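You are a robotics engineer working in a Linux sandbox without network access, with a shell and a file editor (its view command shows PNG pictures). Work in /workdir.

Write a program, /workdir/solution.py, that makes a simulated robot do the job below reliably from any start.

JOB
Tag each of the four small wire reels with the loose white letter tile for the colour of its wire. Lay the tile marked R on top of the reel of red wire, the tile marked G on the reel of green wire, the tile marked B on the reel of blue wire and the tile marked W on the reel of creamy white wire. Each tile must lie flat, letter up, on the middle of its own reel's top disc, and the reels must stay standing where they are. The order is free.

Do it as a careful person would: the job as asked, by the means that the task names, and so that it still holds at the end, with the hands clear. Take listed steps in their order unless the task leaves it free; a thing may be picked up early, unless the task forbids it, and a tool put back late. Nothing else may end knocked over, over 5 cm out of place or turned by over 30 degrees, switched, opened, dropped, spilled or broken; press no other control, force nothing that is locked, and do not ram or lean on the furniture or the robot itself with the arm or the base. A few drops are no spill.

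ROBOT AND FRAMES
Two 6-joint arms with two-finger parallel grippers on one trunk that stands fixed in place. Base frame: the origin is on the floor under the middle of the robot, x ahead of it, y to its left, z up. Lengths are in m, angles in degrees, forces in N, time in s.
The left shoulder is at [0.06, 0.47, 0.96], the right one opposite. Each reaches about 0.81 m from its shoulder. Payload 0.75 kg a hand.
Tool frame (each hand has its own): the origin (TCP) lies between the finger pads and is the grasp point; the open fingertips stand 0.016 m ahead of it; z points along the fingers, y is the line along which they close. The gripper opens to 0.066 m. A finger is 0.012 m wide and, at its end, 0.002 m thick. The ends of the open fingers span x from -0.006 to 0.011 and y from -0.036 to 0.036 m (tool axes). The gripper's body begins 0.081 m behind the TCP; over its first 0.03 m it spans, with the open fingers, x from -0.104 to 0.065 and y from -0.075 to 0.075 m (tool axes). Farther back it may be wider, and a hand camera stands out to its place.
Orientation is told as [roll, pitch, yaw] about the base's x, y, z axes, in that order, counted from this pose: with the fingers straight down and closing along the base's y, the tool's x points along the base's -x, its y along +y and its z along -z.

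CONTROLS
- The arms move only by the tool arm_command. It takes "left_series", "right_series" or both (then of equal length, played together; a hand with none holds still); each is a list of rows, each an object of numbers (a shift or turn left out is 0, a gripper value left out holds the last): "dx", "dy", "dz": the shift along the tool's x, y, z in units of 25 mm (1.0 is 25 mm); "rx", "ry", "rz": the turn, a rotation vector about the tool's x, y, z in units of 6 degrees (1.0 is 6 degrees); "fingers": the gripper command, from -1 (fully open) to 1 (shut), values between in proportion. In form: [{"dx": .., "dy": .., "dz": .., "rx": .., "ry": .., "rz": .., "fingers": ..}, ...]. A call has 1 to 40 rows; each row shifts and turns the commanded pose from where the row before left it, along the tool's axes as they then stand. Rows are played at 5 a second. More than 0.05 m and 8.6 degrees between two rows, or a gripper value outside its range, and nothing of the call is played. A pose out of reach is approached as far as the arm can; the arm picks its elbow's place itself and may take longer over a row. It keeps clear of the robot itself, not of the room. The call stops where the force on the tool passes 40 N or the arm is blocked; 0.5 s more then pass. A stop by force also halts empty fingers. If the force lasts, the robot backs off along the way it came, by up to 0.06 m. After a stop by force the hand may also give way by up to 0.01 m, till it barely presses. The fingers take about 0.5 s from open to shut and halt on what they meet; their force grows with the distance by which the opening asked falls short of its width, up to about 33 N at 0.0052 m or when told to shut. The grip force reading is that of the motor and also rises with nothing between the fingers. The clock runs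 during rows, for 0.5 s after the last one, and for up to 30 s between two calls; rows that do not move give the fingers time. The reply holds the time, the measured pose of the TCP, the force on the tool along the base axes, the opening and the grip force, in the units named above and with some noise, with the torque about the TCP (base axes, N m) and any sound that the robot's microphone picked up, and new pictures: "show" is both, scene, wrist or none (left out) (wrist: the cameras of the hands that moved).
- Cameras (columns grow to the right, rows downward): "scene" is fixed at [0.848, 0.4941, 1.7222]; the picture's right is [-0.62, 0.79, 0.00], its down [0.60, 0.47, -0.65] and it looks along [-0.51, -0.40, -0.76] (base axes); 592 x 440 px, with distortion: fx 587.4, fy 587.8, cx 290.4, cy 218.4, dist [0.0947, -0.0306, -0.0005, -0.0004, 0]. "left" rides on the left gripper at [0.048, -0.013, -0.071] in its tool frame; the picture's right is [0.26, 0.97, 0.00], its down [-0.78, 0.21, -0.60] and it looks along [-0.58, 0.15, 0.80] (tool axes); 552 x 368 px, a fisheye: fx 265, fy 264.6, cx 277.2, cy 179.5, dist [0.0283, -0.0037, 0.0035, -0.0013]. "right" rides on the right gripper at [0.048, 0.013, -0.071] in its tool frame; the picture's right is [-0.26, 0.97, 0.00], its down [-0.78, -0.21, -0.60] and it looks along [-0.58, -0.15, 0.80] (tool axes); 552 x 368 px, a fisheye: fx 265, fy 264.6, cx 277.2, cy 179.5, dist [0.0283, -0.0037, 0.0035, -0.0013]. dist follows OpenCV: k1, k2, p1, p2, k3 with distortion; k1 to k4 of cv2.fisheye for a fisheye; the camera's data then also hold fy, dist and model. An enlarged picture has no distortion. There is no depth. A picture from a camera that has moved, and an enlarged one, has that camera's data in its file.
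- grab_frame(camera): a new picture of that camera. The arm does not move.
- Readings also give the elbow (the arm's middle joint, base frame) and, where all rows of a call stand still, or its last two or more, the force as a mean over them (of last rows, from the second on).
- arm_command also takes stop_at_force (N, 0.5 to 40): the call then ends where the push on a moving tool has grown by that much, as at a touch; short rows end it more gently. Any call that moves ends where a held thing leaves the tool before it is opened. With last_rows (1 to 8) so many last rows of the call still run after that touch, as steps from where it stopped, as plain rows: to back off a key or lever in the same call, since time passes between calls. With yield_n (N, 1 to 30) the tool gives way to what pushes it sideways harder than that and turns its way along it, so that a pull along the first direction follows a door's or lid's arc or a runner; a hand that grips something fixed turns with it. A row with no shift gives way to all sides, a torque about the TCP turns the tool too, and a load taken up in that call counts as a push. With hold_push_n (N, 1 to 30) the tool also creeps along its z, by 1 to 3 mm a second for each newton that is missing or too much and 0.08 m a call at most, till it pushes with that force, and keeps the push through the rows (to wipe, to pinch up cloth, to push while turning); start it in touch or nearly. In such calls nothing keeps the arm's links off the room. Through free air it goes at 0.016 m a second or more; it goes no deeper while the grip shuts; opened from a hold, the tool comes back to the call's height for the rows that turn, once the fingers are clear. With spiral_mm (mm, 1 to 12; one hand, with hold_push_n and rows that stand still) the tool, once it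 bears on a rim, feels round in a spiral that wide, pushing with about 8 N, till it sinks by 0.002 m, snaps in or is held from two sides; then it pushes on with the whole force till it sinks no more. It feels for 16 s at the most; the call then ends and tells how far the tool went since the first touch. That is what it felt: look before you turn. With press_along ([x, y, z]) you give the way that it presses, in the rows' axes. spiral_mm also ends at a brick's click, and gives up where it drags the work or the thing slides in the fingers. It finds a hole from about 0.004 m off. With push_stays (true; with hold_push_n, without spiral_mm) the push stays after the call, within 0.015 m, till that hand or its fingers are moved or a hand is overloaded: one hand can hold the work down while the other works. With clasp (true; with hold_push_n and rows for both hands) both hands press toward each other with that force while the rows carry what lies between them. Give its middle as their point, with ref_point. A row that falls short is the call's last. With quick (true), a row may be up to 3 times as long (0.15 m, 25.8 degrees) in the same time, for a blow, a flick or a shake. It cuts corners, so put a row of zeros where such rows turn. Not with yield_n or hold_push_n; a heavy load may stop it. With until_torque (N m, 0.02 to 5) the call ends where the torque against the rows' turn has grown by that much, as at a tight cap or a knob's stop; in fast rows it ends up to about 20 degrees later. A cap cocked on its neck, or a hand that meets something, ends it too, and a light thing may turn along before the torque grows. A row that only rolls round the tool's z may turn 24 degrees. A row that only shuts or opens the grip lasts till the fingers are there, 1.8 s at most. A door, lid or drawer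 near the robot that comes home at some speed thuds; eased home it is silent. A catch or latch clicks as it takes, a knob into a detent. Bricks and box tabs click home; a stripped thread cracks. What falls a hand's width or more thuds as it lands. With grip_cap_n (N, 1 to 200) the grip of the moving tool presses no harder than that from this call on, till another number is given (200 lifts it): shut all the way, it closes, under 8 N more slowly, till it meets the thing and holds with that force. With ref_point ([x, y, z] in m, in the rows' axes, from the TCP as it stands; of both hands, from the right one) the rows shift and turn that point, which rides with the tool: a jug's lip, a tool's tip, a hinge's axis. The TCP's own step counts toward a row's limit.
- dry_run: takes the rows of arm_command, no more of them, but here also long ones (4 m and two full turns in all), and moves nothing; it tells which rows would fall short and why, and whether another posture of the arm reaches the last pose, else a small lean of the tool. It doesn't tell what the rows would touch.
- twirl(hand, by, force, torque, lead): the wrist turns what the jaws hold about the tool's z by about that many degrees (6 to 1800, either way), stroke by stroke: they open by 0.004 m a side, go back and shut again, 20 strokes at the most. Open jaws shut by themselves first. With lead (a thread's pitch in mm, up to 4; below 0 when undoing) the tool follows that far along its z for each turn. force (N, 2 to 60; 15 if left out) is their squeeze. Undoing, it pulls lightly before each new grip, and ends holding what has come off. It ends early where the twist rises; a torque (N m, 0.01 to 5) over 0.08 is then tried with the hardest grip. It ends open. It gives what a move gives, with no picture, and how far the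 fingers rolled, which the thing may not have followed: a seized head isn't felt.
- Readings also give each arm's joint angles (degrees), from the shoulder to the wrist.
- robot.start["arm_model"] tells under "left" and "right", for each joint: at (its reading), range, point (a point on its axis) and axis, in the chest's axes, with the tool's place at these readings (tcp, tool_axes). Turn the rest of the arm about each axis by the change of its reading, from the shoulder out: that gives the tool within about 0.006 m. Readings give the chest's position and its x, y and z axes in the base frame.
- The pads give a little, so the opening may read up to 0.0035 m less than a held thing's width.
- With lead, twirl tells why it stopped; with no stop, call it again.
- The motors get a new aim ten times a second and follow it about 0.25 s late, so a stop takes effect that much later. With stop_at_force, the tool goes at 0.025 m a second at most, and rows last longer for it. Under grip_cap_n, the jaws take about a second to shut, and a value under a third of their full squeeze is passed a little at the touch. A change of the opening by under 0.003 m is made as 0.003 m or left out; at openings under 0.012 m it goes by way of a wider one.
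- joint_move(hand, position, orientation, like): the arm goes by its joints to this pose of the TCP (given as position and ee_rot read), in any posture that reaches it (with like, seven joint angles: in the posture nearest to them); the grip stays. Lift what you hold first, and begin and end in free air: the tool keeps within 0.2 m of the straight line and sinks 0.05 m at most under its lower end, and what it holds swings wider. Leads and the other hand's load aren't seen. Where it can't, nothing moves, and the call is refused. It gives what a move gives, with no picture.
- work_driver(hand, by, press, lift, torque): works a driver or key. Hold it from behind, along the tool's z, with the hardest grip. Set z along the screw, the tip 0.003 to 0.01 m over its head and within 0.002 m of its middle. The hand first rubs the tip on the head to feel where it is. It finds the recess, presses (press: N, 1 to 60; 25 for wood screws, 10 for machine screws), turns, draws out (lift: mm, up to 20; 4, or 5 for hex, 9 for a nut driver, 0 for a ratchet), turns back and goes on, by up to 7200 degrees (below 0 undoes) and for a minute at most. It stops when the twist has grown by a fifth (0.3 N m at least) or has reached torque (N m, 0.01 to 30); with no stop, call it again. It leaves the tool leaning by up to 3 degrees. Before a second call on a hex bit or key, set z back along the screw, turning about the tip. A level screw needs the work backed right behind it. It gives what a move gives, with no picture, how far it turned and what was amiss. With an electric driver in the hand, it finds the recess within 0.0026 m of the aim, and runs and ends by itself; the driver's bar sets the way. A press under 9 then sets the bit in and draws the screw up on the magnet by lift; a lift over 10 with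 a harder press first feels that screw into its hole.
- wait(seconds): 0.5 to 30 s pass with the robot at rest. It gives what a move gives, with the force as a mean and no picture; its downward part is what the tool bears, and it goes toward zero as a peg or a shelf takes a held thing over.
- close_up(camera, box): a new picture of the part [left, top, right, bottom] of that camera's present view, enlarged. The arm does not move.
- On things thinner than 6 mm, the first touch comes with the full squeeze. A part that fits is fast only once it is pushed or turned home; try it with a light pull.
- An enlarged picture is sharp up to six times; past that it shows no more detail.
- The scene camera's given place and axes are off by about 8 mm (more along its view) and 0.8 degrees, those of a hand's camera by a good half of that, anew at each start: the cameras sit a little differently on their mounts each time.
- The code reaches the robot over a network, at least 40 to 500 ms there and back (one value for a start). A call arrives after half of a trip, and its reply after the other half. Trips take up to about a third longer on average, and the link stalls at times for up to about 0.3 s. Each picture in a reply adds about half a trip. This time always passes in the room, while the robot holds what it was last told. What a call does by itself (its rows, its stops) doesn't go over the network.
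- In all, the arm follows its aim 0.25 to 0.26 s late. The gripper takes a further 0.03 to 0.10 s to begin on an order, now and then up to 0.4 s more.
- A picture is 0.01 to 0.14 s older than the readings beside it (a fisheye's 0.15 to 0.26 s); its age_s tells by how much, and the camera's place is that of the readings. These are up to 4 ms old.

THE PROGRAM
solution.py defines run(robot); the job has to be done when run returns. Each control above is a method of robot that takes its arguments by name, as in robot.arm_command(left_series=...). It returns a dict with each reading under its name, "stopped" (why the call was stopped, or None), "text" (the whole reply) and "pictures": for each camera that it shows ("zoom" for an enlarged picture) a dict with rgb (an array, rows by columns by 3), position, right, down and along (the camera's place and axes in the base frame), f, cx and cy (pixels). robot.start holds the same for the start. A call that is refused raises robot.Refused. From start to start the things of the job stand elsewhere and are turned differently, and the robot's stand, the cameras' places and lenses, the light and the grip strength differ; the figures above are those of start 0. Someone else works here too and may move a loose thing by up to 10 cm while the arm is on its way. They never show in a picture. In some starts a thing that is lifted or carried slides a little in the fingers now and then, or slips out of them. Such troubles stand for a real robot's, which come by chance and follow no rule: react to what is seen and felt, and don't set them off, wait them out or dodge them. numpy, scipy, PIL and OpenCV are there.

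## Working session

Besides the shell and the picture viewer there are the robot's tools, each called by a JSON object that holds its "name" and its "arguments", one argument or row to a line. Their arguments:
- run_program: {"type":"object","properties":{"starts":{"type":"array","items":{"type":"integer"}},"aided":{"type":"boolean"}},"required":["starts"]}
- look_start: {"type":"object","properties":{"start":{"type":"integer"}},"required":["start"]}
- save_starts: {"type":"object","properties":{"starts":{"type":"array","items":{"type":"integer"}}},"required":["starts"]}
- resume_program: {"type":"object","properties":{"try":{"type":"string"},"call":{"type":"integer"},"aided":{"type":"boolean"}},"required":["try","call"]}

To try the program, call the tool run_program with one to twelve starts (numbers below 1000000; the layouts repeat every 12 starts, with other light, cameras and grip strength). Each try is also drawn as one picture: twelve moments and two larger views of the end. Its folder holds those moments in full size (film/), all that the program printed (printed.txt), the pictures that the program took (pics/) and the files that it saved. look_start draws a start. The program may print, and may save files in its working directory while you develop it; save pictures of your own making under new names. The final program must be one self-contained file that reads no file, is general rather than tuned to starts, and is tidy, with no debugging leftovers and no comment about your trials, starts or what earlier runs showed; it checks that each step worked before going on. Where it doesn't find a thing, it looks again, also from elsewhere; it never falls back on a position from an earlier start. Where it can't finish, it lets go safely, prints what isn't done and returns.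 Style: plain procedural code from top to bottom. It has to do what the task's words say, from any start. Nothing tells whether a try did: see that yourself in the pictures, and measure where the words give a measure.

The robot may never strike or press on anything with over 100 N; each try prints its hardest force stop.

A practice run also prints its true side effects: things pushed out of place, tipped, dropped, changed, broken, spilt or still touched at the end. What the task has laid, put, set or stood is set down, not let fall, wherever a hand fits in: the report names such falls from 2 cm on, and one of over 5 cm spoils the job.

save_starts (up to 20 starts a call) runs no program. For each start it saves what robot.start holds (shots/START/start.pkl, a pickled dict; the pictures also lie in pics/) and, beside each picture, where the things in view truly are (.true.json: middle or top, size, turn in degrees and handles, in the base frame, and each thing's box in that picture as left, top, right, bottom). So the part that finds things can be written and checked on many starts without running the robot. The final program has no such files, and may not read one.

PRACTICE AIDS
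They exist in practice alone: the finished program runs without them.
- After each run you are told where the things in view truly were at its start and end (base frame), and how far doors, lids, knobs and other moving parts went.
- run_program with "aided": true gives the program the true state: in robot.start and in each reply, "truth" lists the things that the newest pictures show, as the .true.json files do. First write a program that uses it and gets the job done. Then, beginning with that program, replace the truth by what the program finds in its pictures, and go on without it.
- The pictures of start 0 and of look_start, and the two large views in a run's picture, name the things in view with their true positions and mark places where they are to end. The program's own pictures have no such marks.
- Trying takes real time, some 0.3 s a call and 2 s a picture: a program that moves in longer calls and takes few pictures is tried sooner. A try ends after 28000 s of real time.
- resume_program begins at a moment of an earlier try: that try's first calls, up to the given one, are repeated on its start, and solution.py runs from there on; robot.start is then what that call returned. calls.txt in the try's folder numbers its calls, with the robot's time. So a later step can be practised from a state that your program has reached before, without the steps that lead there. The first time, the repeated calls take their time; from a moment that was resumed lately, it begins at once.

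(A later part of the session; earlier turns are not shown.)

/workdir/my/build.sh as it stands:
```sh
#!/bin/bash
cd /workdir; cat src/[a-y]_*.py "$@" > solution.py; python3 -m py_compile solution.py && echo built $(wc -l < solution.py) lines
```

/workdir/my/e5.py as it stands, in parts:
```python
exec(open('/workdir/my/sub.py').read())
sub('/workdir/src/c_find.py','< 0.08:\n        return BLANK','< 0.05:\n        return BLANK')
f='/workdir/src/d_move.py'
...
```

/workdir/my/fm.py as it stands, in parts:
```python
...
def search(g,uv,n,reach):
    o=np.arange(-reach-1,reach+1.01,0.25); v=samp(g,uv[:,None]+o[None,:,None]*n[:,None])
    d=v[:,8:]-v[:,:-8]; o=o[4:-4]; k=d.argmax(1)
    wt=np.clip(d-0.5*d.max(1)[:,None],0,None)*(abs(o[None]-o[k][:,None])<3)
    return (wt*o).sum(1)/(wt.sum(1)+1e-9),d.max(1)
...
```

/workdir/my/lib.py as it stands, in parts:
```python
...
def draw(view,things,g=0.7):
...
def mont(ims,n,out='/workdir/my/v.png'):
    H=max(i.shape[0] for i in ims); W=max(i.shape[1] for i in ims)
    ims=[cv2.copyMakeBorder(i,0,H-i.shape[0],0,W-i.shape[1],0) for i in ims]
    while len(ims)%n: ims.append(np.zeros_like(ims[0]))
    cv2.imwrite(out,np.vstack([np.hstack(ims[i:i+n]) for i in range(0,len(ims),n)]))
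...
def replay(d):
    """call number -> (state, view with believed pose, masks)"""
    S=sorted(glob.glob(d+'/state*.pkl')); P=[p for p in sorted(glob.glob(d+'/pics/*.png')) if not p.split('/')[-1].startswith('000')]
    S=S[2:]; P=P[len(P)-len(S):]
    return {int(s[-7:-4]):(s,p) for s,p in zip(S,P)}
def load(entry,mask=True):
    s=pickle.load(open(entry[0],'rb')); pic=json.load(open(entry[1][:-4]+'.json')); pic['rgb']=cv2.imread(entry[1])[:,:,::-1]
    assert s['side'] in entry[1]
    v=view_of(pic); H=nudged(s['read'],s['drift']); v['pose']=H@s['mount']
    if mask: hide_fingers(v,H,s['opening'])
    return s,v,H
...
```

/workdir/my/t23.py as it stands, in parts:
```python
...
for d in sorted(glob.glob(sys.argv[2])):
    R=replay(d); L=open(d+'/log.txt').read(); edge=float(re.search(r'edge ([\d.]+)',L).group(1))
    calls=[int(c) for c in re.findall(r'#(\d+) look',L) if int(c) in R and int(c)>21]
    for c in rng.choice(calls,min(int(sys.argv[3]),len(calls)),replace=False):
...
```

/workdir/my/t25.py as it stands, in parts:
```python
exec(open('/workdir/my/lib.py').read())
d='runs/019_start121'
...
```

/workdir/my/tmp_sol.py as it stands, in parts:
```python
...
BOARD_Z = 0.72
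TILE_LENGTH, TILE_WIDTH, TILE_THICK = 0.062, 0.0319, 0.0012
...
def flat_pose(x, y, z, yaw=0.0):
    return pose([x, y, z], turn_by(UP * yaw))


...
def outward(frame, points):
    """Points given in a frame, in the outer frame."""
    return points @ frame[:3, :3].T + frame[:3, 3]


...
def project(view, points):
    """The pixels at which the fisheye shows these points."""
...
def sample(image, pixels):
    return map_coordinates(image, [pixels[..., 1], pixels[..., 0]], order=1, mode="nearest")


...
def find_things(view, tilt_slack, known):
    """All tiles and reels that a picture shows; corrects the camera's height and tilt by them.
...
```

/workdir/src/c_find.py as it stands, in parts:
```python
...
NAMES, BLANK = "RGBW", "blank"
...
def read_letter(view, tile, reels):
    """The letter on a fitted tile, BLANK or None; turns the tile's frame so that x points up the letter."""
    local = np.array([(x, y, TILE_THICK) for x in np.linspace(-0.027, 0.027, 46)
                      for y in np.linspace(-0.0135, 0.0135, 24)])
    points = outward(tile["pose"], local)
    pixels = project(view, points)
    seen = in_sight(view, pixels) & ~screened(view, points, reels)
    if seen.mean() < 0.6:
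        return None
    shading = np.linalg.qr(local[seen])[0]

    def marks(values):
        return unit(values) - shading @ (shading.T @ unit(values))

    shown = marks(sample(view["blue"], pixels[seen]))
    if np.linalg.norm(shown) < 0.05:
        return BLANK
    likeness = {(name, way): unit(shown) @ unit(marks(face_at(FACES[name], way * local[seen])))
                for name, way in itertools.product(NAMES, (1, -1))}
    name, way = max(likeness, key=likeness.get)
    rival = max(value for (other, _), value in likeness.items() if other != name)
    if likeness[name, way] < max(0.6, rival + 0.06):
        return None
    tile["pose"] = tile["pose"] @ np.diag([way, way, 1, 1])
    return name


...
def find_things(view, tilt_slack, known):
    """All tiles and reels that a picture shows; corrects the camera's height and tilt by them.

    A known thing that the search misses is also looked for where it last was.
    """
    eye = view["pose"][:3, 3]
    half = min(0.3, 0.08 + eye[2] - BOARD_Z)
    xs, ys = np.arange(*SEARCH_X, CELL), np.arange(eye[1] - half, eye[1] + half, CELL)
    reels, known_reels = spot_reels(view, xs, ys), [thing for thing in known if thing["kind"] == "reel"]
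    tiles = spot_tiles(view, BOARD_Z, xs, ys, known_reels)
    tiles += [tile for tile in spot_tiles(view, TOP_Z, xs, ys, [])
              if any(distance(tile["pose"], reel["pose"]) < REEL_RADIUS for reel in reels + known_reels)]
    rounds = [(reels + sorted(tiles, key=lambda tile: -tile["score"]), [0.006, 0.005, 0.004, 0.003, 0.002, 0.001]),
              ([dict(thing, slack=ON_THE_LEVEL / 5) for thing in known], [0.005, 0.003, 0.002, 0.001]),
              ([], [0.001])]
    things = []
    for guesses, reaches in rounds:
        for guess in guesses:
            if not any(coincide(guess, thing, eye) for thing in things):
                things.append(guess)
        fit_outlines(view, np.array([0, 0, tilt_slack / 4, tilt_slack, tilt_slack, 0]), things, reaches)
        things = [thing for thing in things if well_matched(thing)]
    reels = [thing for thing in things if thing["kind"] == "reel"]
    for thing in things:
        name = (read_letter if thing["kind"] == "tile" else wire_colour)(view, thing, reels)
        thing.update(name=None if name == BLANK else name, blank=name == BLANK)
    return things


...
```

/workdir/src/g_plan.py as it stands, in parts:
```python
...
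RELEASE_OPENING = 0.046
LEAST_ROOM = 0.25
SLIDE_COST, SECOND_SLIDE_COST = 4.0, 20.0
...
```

```bash
cd /workdir; cat my/lib.py; ls runs | tail -30; grep -n "_:" runs/021_start123/log.txt | cut -c1-200 | head -20
```

```text
import pickle,glob,time,sys,json
for f in sorted(glob.glob('/workdir/src/[a-y]_*.py')): exec(compile(open(f).read(),f,'exec'))
np.set_printoptions(precision=4,suppress=True,linewidth=200)
def draw(view,things,g=0.7):
    im=(255*(view['rgb'][:,:,::-1]/255)**g).astype('u1').copy()
    im[view['hidden']>0]=im[view['hidden']>0]*[1,0.7,1]
    reels=[t for t in things if t['kind']=='reel']
    for t in things:
        l,px,ac=outline(view,t,reels)
        if not len(px): continue
        m,c=find_edges(view,t['kind'],px,ac,2)
        for p,mm,cc in zip(px,m,c): cv2.circle(im,tuple(np.round(p*16).astype(int)),12,(0,255,0) if cc and abs(mm)<1 else (0,0,255),-1,16,4)
        cv2.putText(im,'%s %.2f'%(t.get('name',''),t.get('match',0)),tuple(px.mean(0).astype(int)),0,0.4,(0,255,255),1)
    return im
def mont(ims,n,out='/workdir/my/v.png'):
    H=max(i.shape[0] for i in ims); W=max(i.shape[1] for i in ims)
    ims=[cv2.copyMakeBorder(i,0,H-i.shape[0],0,W-i.shape[1],0) for i in ims]
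    while len(ims)%n: ims.append(np.zeros_like(ims[0]))
    cv2.imwrite(out,np.vstack([np.hstack(ims[i:i+n]) for i in range(0,len(ims),n)]))
def read_hand(r,h):
    R=Rotation.from_euler('xyz',r[h+'_ee_rot'],degrees=True).as_matrix()@FINGERS_DOWN
    return pose(np.array(r[h+'_position'])+R[:,2]*TIP_AHEAD,R)
def truth_things(s):
    out=[]
    for c in ['scene','left','right']:
        for t in json.load(open(f'/workdir/shots/{s}/pics/000_{c}.true.json'))['things']:
            if t['centre'][2]<0.75 and ('tile' in t['name'] or 'reel' in t['name']) and not any(o['centre']==t['centre'] for o in out): out.append(t)
    out.sort(key=lambda t:t['centre'][1])
    T=[dict(kind='tile',pose=flat_pose(*t['centre'][:2],BOARD_Z,(t['yaw']+90)*DEG)) for t in out if 'tile' in t['name']]
    Q=[dict(kind='reel',pose=flat_pose(*t['centre'][:2],BOARD_Z)) for t in out if 'reel' in t['name']]
    for t in T+Q: t.update(blank=False,seen=True)
    for L in (T,Q):
        for t,n in zip(L,'RGBW'): t['name']=n
    return T+Q
def replay(d):
    """call number -> (state, view with believed pose, masks)"""
    S=sorted(glob.glob(d+'/state*.pkl')); P=[p for p in sorted(glob.glob(d+'/pics/*.png')) if not p.split('/')[-1].startswith('000')]
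    S=S[2:]; P=P[len(P)-len(S):]
    return {int(s[-7:-4]):(s,p) for s,p in zip(S,P)}
def load(entry,mask=True):
    s=pickle.load(open(entry[0],'rb')); pic=json.load(open(entry[1][:-4]+'.json')); pic['rgb']=cv2.imread(entry[1])[:,:,::-1]
    assert s['side'] in entry[1]
    v=view_of(pic); H=nudged(s['read'],s['drift']); v['pose']=H@s['mount']
    if mask: hide_fingers(v,H,s['opening'])
    return s,v,H
def note(*a): pass
014_start110
014_start111
014_start112
014_start113
014_start114
014_start115
014_start116
014_start117
014_start118
014_start119
015_start114
015_start115
015_start116
016_start120
016_start121
016_start122
016_start123
016_start124
016_start125
016_start126
016_start127
016_start128
016_start129
016_start130
016_start131
017_start121
018_start121
019_start121
020_start130
021_start123
2:#10 look left rW:1.00/54 tNone:0.73/15 tR_:0.92/17 [-1.0, -3.0, -0.4, -1.9, 0.6, -0.0] [-0.4, -0.2, 0.1, 1.8, -0.5, -1.2]
19:#33 look left rW:0.99/38 rB:0.99/36 tW:1.00/17 tNone:0.94/11 tR_:0.84/10 tNone:0.93/14 [0.4, -2.8, 0.4, -2.1, 0.7, 2.8] [-0.7, -0.3, 0.1, 2.1, -0.0, 1.0]
26:#43 look left rW:0.96/52 tW:1.00/35 tNone:0.75/20 tR_:0.73/18 [2.2, -5.6, 3.1, -1.4, -0.1, 2.7] [0.1, -0.7, 0.1, 1.4, 0.0, 2.1]
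30:#47 look left tR_:0.73/18 [6.7, -2.3, 0.2, -1.2, -0.6, 3.0] [-0.2, -0.1, -0.1, 1.6, -0.3, 1.8]
37:#57 look left rW:0.98/53 tW:1.00/35 tNone_:0.75/18 rB:0.97/11 [2.6, -3.7, 0.9, -2.0, -0.0, 2.7] [-0.3, -0.4, 0.1, 1.9, -0.2, 1.5]
41:#61 look left tR_:0.73/18 [4.7, -3.4, 8.0, -0.7, -0.3, 3.2] [-0.0, -1.6, -0.2, 1.2, 1.2, 2.3]
```

```bash
cd /workdir; cat > my/t27.py <<'E'
exec(open('/workdir/my/lib.py').read())
import re
ims=[]
for d,calls in (('runs/021_start123',[10,33,43,47]),('runs/014_start108',[241])):
    R=replay(d); L=open(d+'/log.txt').read(); edge=float(re.search(r'edge ([\d.]+)',L).group(1))
    for c in calls:
        if c not in R: continue
        s,v,H=load(R[c]); v['board']=flat_pose(edge,0,BOARD_Z)
        T=find_things(v,.02,[])
        for t in T:
            if t['kind']=='tile':
                local = np.array([(x, y, TILE_THICK) for x in np.linspace(-0.027, 0.027, 10) for y in np.linspace(-0.0135, 0.0135, 6)])
                px=project(v,outward(t['pose'],local)); col=np.array([np.percentile(sample(v['rgb'][:,:,k],px),80) for k in range(3)])
                print(d,c,t['name'],t['blank'],t['pose'][:3,3].round(3),round(t['match'],2),int(t['pinned']),t['shown'],col.round(),(col[2]/col[0]).round(2))
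        ims.append(draw(v,T))
mont(ims,3)
E
python3 my/t27.py; grep -l "_:" runs/*/log.txt
```

```text
runs/021_start123 33 W False [0.404 0.2   0.72 ] 1.0 17 60 [178. 181. 184.] 1.03
runs/021_start123 33 None False [0.365 0.05  0.72 ] 0.94 11 34 [195. 199. 198.] 1.01
runs/021_start123 43 W False [0.401 0.201 0.72 ] 1.0 35 96 [179. 184. 189.] 1.06
runs/021_start123 43 None False [0.291 0.67  0.72 ] 0.78 23 96 [186. 174. 142.] 0.76
runs/021_start123 43 None True [0.359 0.572 0.72 ] 0.73 18 96 [202. 163. 113.] 0.56
runs/014_start108 241 W False [0.378 0.284 0.763] 1.0 35 96 [252. 253. 254.] 1.01
runs/014_start108 241 B False [0.416 0.122 0.763] 1.0 18 55 [255. 255. 255.] 1.0
runs/014_start108 241 None False [0.318 0.47  0.72 ] 0.76 15 54 [184. 168. 141.] 0.77
runs/014_start108 241 None False [0.316 0.492 0.72 ] 0.77 10 44 [189. 173. 146.] 0.77
runs/018_start121/log.txt
runs/019_start121/log.txt
runs/021_start123/log.txt
```

View /workdir/my/v.png

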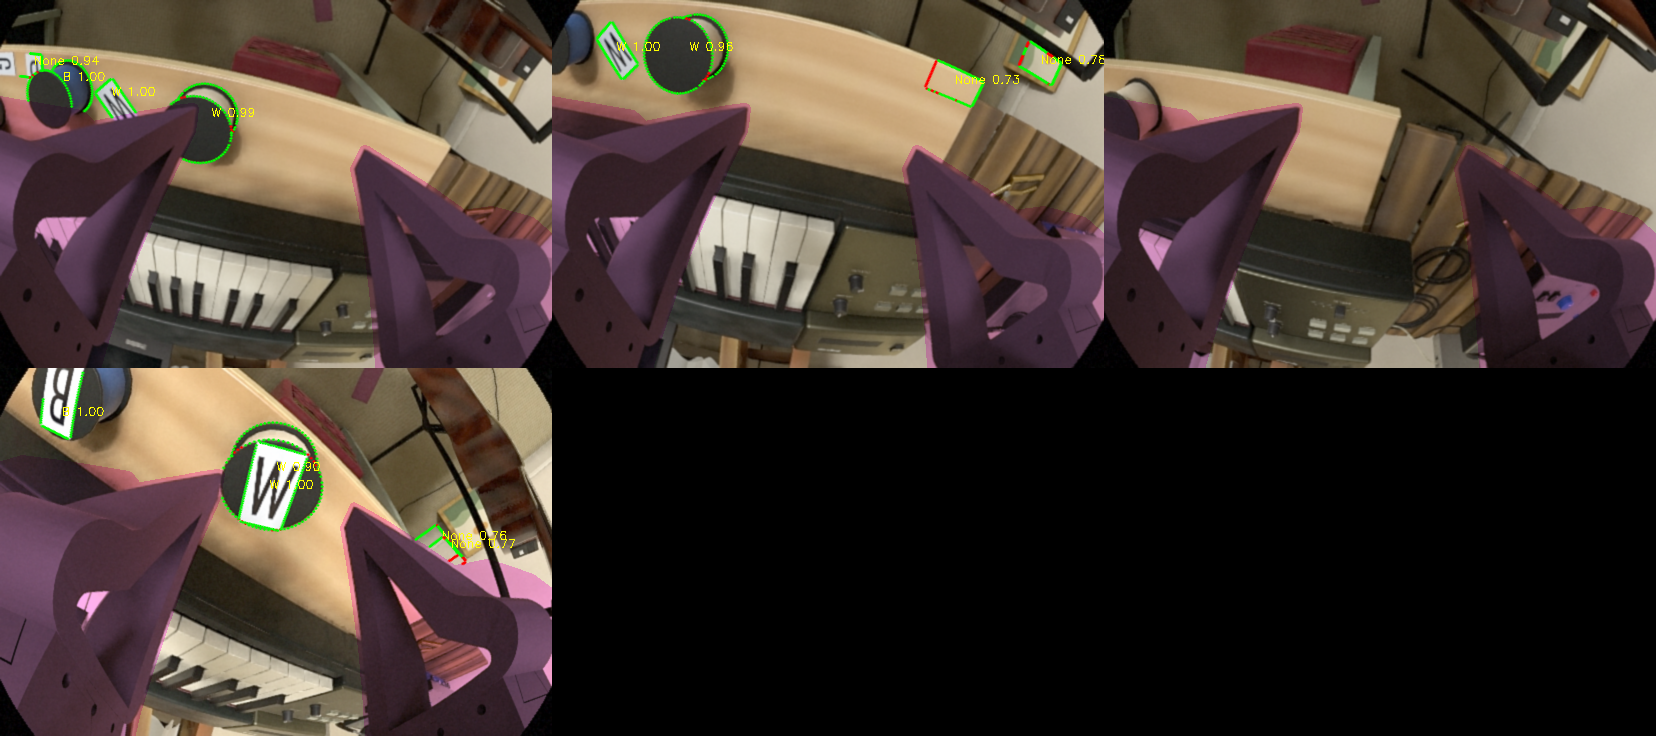

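```bash
cd /workdir; cat my/sub.py; cat my/t22.py; cat my/t26.py
```

```text
def sub(f,a,b,n=1):
    s=open(f).read(); assert s.count(a)>=1,(f,a); assert n==0 or s.count(a)==n,(f,a,s.count(a)); open(f,'w').write(s.replace(a,b))
def cut(f,a,b,new):
    s=open(f).read(); i=s.index(a); j=s.index(b,i+1) if b else len(s); open(f,'w').write(s[:i]+new+s[j:])
exec(open('/workdir/my/t20.py').read().split("if __name__")[0])
def case(seed):
    rng=np.random.default_rng(seed); s=seed%12; scene,hands=true_scene(s)
    n=rng.choice(list('RGBW')); t=scene['tile'][n]
    for m in 'RGBW':
        if m!=n and rng.random()<.5: del scene['tile'][m]
    for _ in range(1000):
        a=rng.uniform(0,2*np.pi); sh=rng.uniform(.05,.1)*np.array([np.cos(a),np.sin(a),0,0,0,0])
        P=nudged(t['pose'],sh); pts=inward(scene['board'],outward(P,TILE_POINTS))
        if pts[:,0].min()>0.0 and tile_gaps(scene,t,sh).min()>0.003 and not np.any((pts[:,0]>.093)&(pts[:,1]<scene['box'])): 
            if all(tile_gaps(scene,t,sh*k).min()>-1 for k in (.5,)): t['pose']=P; break
    return scene,hands,n
def solve1(scene,hands,n):
    out=[];log=[]
    for _ in range(7):
        t=scene['tile'][n]
        p=choose_plan(scene,hands,[t])
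        if (not p or p['cost']>12) and len(scene['tile'])>1:
            for m in list(scene['tile']):
                if m!=n: del scene['tile'][m]
            continue
        if not p: log.append((t['pose'],None)); return False,out,log
        log.append((t['pose'],p)); g=p['pose']; pts=outward(g,hand_points(p['opening']))
        out.append('%s c%.1f y%.0f l%.0f r%.0f furn%.0f reel%.0f %s'%(p['hand']['side'][0],p['cost'],yaw_of(g)/DEG,lean_of(g)/DEG,np.arcsin(g[2,1])/DEG,1e3*furniture_gap(scene,pts),1e3*min(gap_to(r,pts).min() for r in scene['reel'].values()),'' if p['shift'] is None else (p['shift'][:2]*1e3).round()))
        if p['shift'] is None: return True,out,log
        t['pose']=nudged(t['pose'],p['shift']*.9)
    return False,out,log
if __name__=='__main__':
    seeds=range(int(sys.argv[2]),int(sys.argv[3])) if sys.argv[2]!='-' else list(map(int,sys.argv[3:]))
    ims=[]; bad=[]; t0=time.time(); steps=[]; D=[]
    for seed in seeds:
        scene,hands,n=case(seed); t1=time.time()
        near=inward(scene['board'],outward(scene['tile'][n]['pose'],TILE_POINTS))[:,0].min()
        ok,out,log=solve1(scene,hands,n); steps.append(len(out)); D.append(near)
        if not ok or len(out)>3 or sys.argv[2]=='-':
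            print(seed,n,'OK' if ok else 'FAIL','near %.0f'%(near*1e3),'yaw %.0f'%(wrapped(heading(log[0][0][:3,0]),np.pi)/DEG),'t%.0f'%(time.time()-t1),' | '.join(out),flush=True)
        if (not ok and near<.128) or sys.argv[2]=='-':
            ims.append(picture(scene,log)); cv2.putText(ims[-1],str(seed),(5,20),0,0.7,(0,0,0),2)
        if not ok: bad.append(seed)
    print('bad',len(bad),bad,np.bincount(steps),time.time()-t0,'near hist',np.histogram(D,np.arange(0,.2,.02))[0])
    if ims: mont(ims[:14],2,sys.argv[1])
exec(open('/workdir/my/t22.py').read().split("if __name__==")[0].replace('split("if __name__")','split("if __na"+"me__")'))
scene,hands=true_scene(3)
t=scene['tile']['R']; t['pose']=flat_pose(.485,-.189,BOARD_Z,-11*DEG); scene['box']=-.29
print(scene['board'][0,3],[r['pose'][:2,3] for r in scene['reel'].values()])
out=[]
for p,c in press_poses(scene,t):
    pts=outward(p,hand_points(0.0)); f=furniture_gap(scene,pts); r=min(gap_to(x,pts).min() for x in scene['reel'].values())
    out.append((min(f,r),f,r,p,c))
for m,f,r,p,c in sorted(out,key=lambda o:-o[0])[:12]:
    print('%.1f f%.1f r%.1f y%.0f l%.0f r%.0f'%(m*1e3,f*1e3,r*1e3,yaw_of(p)/DEG,lean_of(p)/DEG,np.arcsin(p[2,1])/DEG),inward(t['pose'],p[:3,3]),round(c,1),sight_cost(scene,hands[1],p,0.0,t),round(spare_reach(hands[1],p),3))
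print(len(presses_on(scene,hands,t)), plan_slide(scene,hands,t))
```

```bash
cd /workdir; python3 - <<'E'
import sys; sys.path.insert(0,'my'); from sub import *
sub('src/c_find.py','''    if np.linalg.norm(shown) < 0.05:
        return BLANK
''','''    if np.linalg.norm(shown) < 0.05:
        red, blue = (sample(view["rgb"][:, :, k], pixels[seen]).mean() for k in (0, 2))
        return BLANK if blue > 0.75 * red else None
''')
sub('src/c_find.py','''        thing.update(name=None if name == BLANK else name, blank=name == BLANK)
''','''        thing.update(name=None if name == BLANK else name,
                     blank=name == BLANK and thing["match"] > 0.95 and thing["pinned"] >= 15)
''')
E
cat > my/t28.py <<'E'
exec(open('/workdir/my/lib.py').read())
import re
rng=np.random.default_rng(int(sys.argv[1])); out=[]
for d in sorted(glob.glob(sys.argv[2])):
    R=replay(d); L=open(d+'/log.txt').read(); edge=float(re.search(r'edge ([\d.]+)',L).group(1))
    calls=[int(c) for c in re.findall(r'#(\d+) look',L) if int(c) in R and int(c)>21]
    r=[]
    for c in rng.choice(calls,min(int(sys.argv[3]),len(calls)),replace=False):
        s,v,H=load(R[c]); v['board']=flat_pose(edge,0,BOARD_Z)
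        if s['held'] is not None: continue
        for t in find_things(v,.02,[]):
            if t['kind']=='tile' and (t['name'] or t['blank']) and t['match']>.95 and t['shown']>90:
                local = np.array([(x, y, TILE_THICK) for x in np.linspace(-0.027, 0.027, 10) for y in np.linspace(-0.0135, 0.0135, 6)])
                px=project(v,outward(t['pose'],local)); col=np.array([np.percentile(sample(v['rgb'][:,:,k],px),80) for k in range(3)])
                r.append(col[2]/col[0])
            if t['blank']: print(d,c,'BLANK',t['pose'][:3,3].round(3),round(t['match'],2),int(t['pinned']))
    print(d,len(r),np.round([min(r),max(r)],2) if r else '')
E
(python3 my/t28.py 1 'runs/016_*' 6 > my/o1.txt &  python3 my/t28.py 1 'runs/014_*' 6 > my/o2.txt; wait); cat my/o1.txt my/o2.txt
```

```text
runs/016_start120 7 [1.  1.1]
runs/016_start121 120 BLANK [0.371 0.3   0.72 ] 1.0 18
runs/016_start121 6 [0.99 1.03]
runs/016_start122 4 [1.02 1.03]
runs/016_start123 6 [1.   1.06]
runs/016_start124 5 [0.92 1.09]
runs/016_start125 5 [1.01 1.09]
runs/016_start126 7 [0.97 1.03]
runs/016_start127 5 [0.97 1.03]
runs/016_start128 4 [0.99 1.07]
runs/016_start129 3 [1.05 1.06]
runs/016_start130 5 [1.09 1.12]
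runs/016_start131 4 [1.06 1.12]
runs/014_start108 4 [1.01 1.03]
runs/014_start109 7 [1.01 1.11]
runs/014_start110 6 [1.   1.03]
runs/014_start111 7 [1.   1.05]
runs/014_start112 7 [0.99 1.07]
runs/014_start113 6 [0.97 1.  ]
runs/014_start114 5 [1.09 1.27]
runs/014_start115 2 [0.99 1.01]
runs/014_start116 3 [1.05 1.09]
runs/014_start117 6 [1.02 1.07]
runs/014_start118 4 [1.02 1.06]
runs/014_start119 5 [1.01 1.16]
```

```bash
cd /workdir; sed -i 's/^LEAST_ROOM = 0.25/LEAST_ROOM = 0.1/' src/g_plan.py; python3 my/t26.py | tail -4 | cut -c1-300; (timeout 500 python3 my/t22.py my/v.png 0 70 > my/o1.txt & timeout 500 python3 my/t22.py my/v2.png 70 140 > my/o2.txt; wait); cut -c1-220 my/o1.txt my/o2.txt
```

```text
       [ 0.    ,  0.    ,  0.    ,  1.    ]]), 'blank': False, 'seen': True, 'name': 'R'}, 'pose': array([[-0.5087,  0.5443,  0.6671,  0.4625],
       [ 0.5087,  0.8151, -0.2773, -0.1734],
       [-0.6947,  0.1983, -0.6915,  0.7247],
       [ 0.    ,  0.    ,  0.    ,  1.    ]]), 'opening': 0.0, 'shift': array([-0.0495,  0.0495,  0.    ,  0.    ,  0.    ,  0.    ])}
7 W FAIL near 166 yaw 10 t0 
11 R FAIL near 126 yaw -12 t0 
15 W FAIL near 122 yaw 41 t0 
22 W FAIL near 122 yaw -22 t0 
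27 R FAIL near 139 yaw -9 t0 
55 W FAIL near 143 yaw 10 t0 
59 W FAIL near 134 yaw -78 t0 
bad 7 [7, 11, 15, 22, 27, 55, 59] [ 7 10 49  4] 203.54257774353027 near hist [ 3  4  7 20 16 13  5  1  1]
116 R FAIL near 136 yaw 77 t0 
bad 1 [116] [ 1 13 50  6] 220.66122436523438 near hist [ 6  0 11 14 30  8  1  0  0]
```

```bash
cd /workdir; sed -i 's/blue > 0.75 \* red/blue > 0.8 * red/' src/c_find.py; my/build.sh my/dbg.py; rm -rf my/src_022; cp -r src my/src_022
```

```text
built 1665 lines
```

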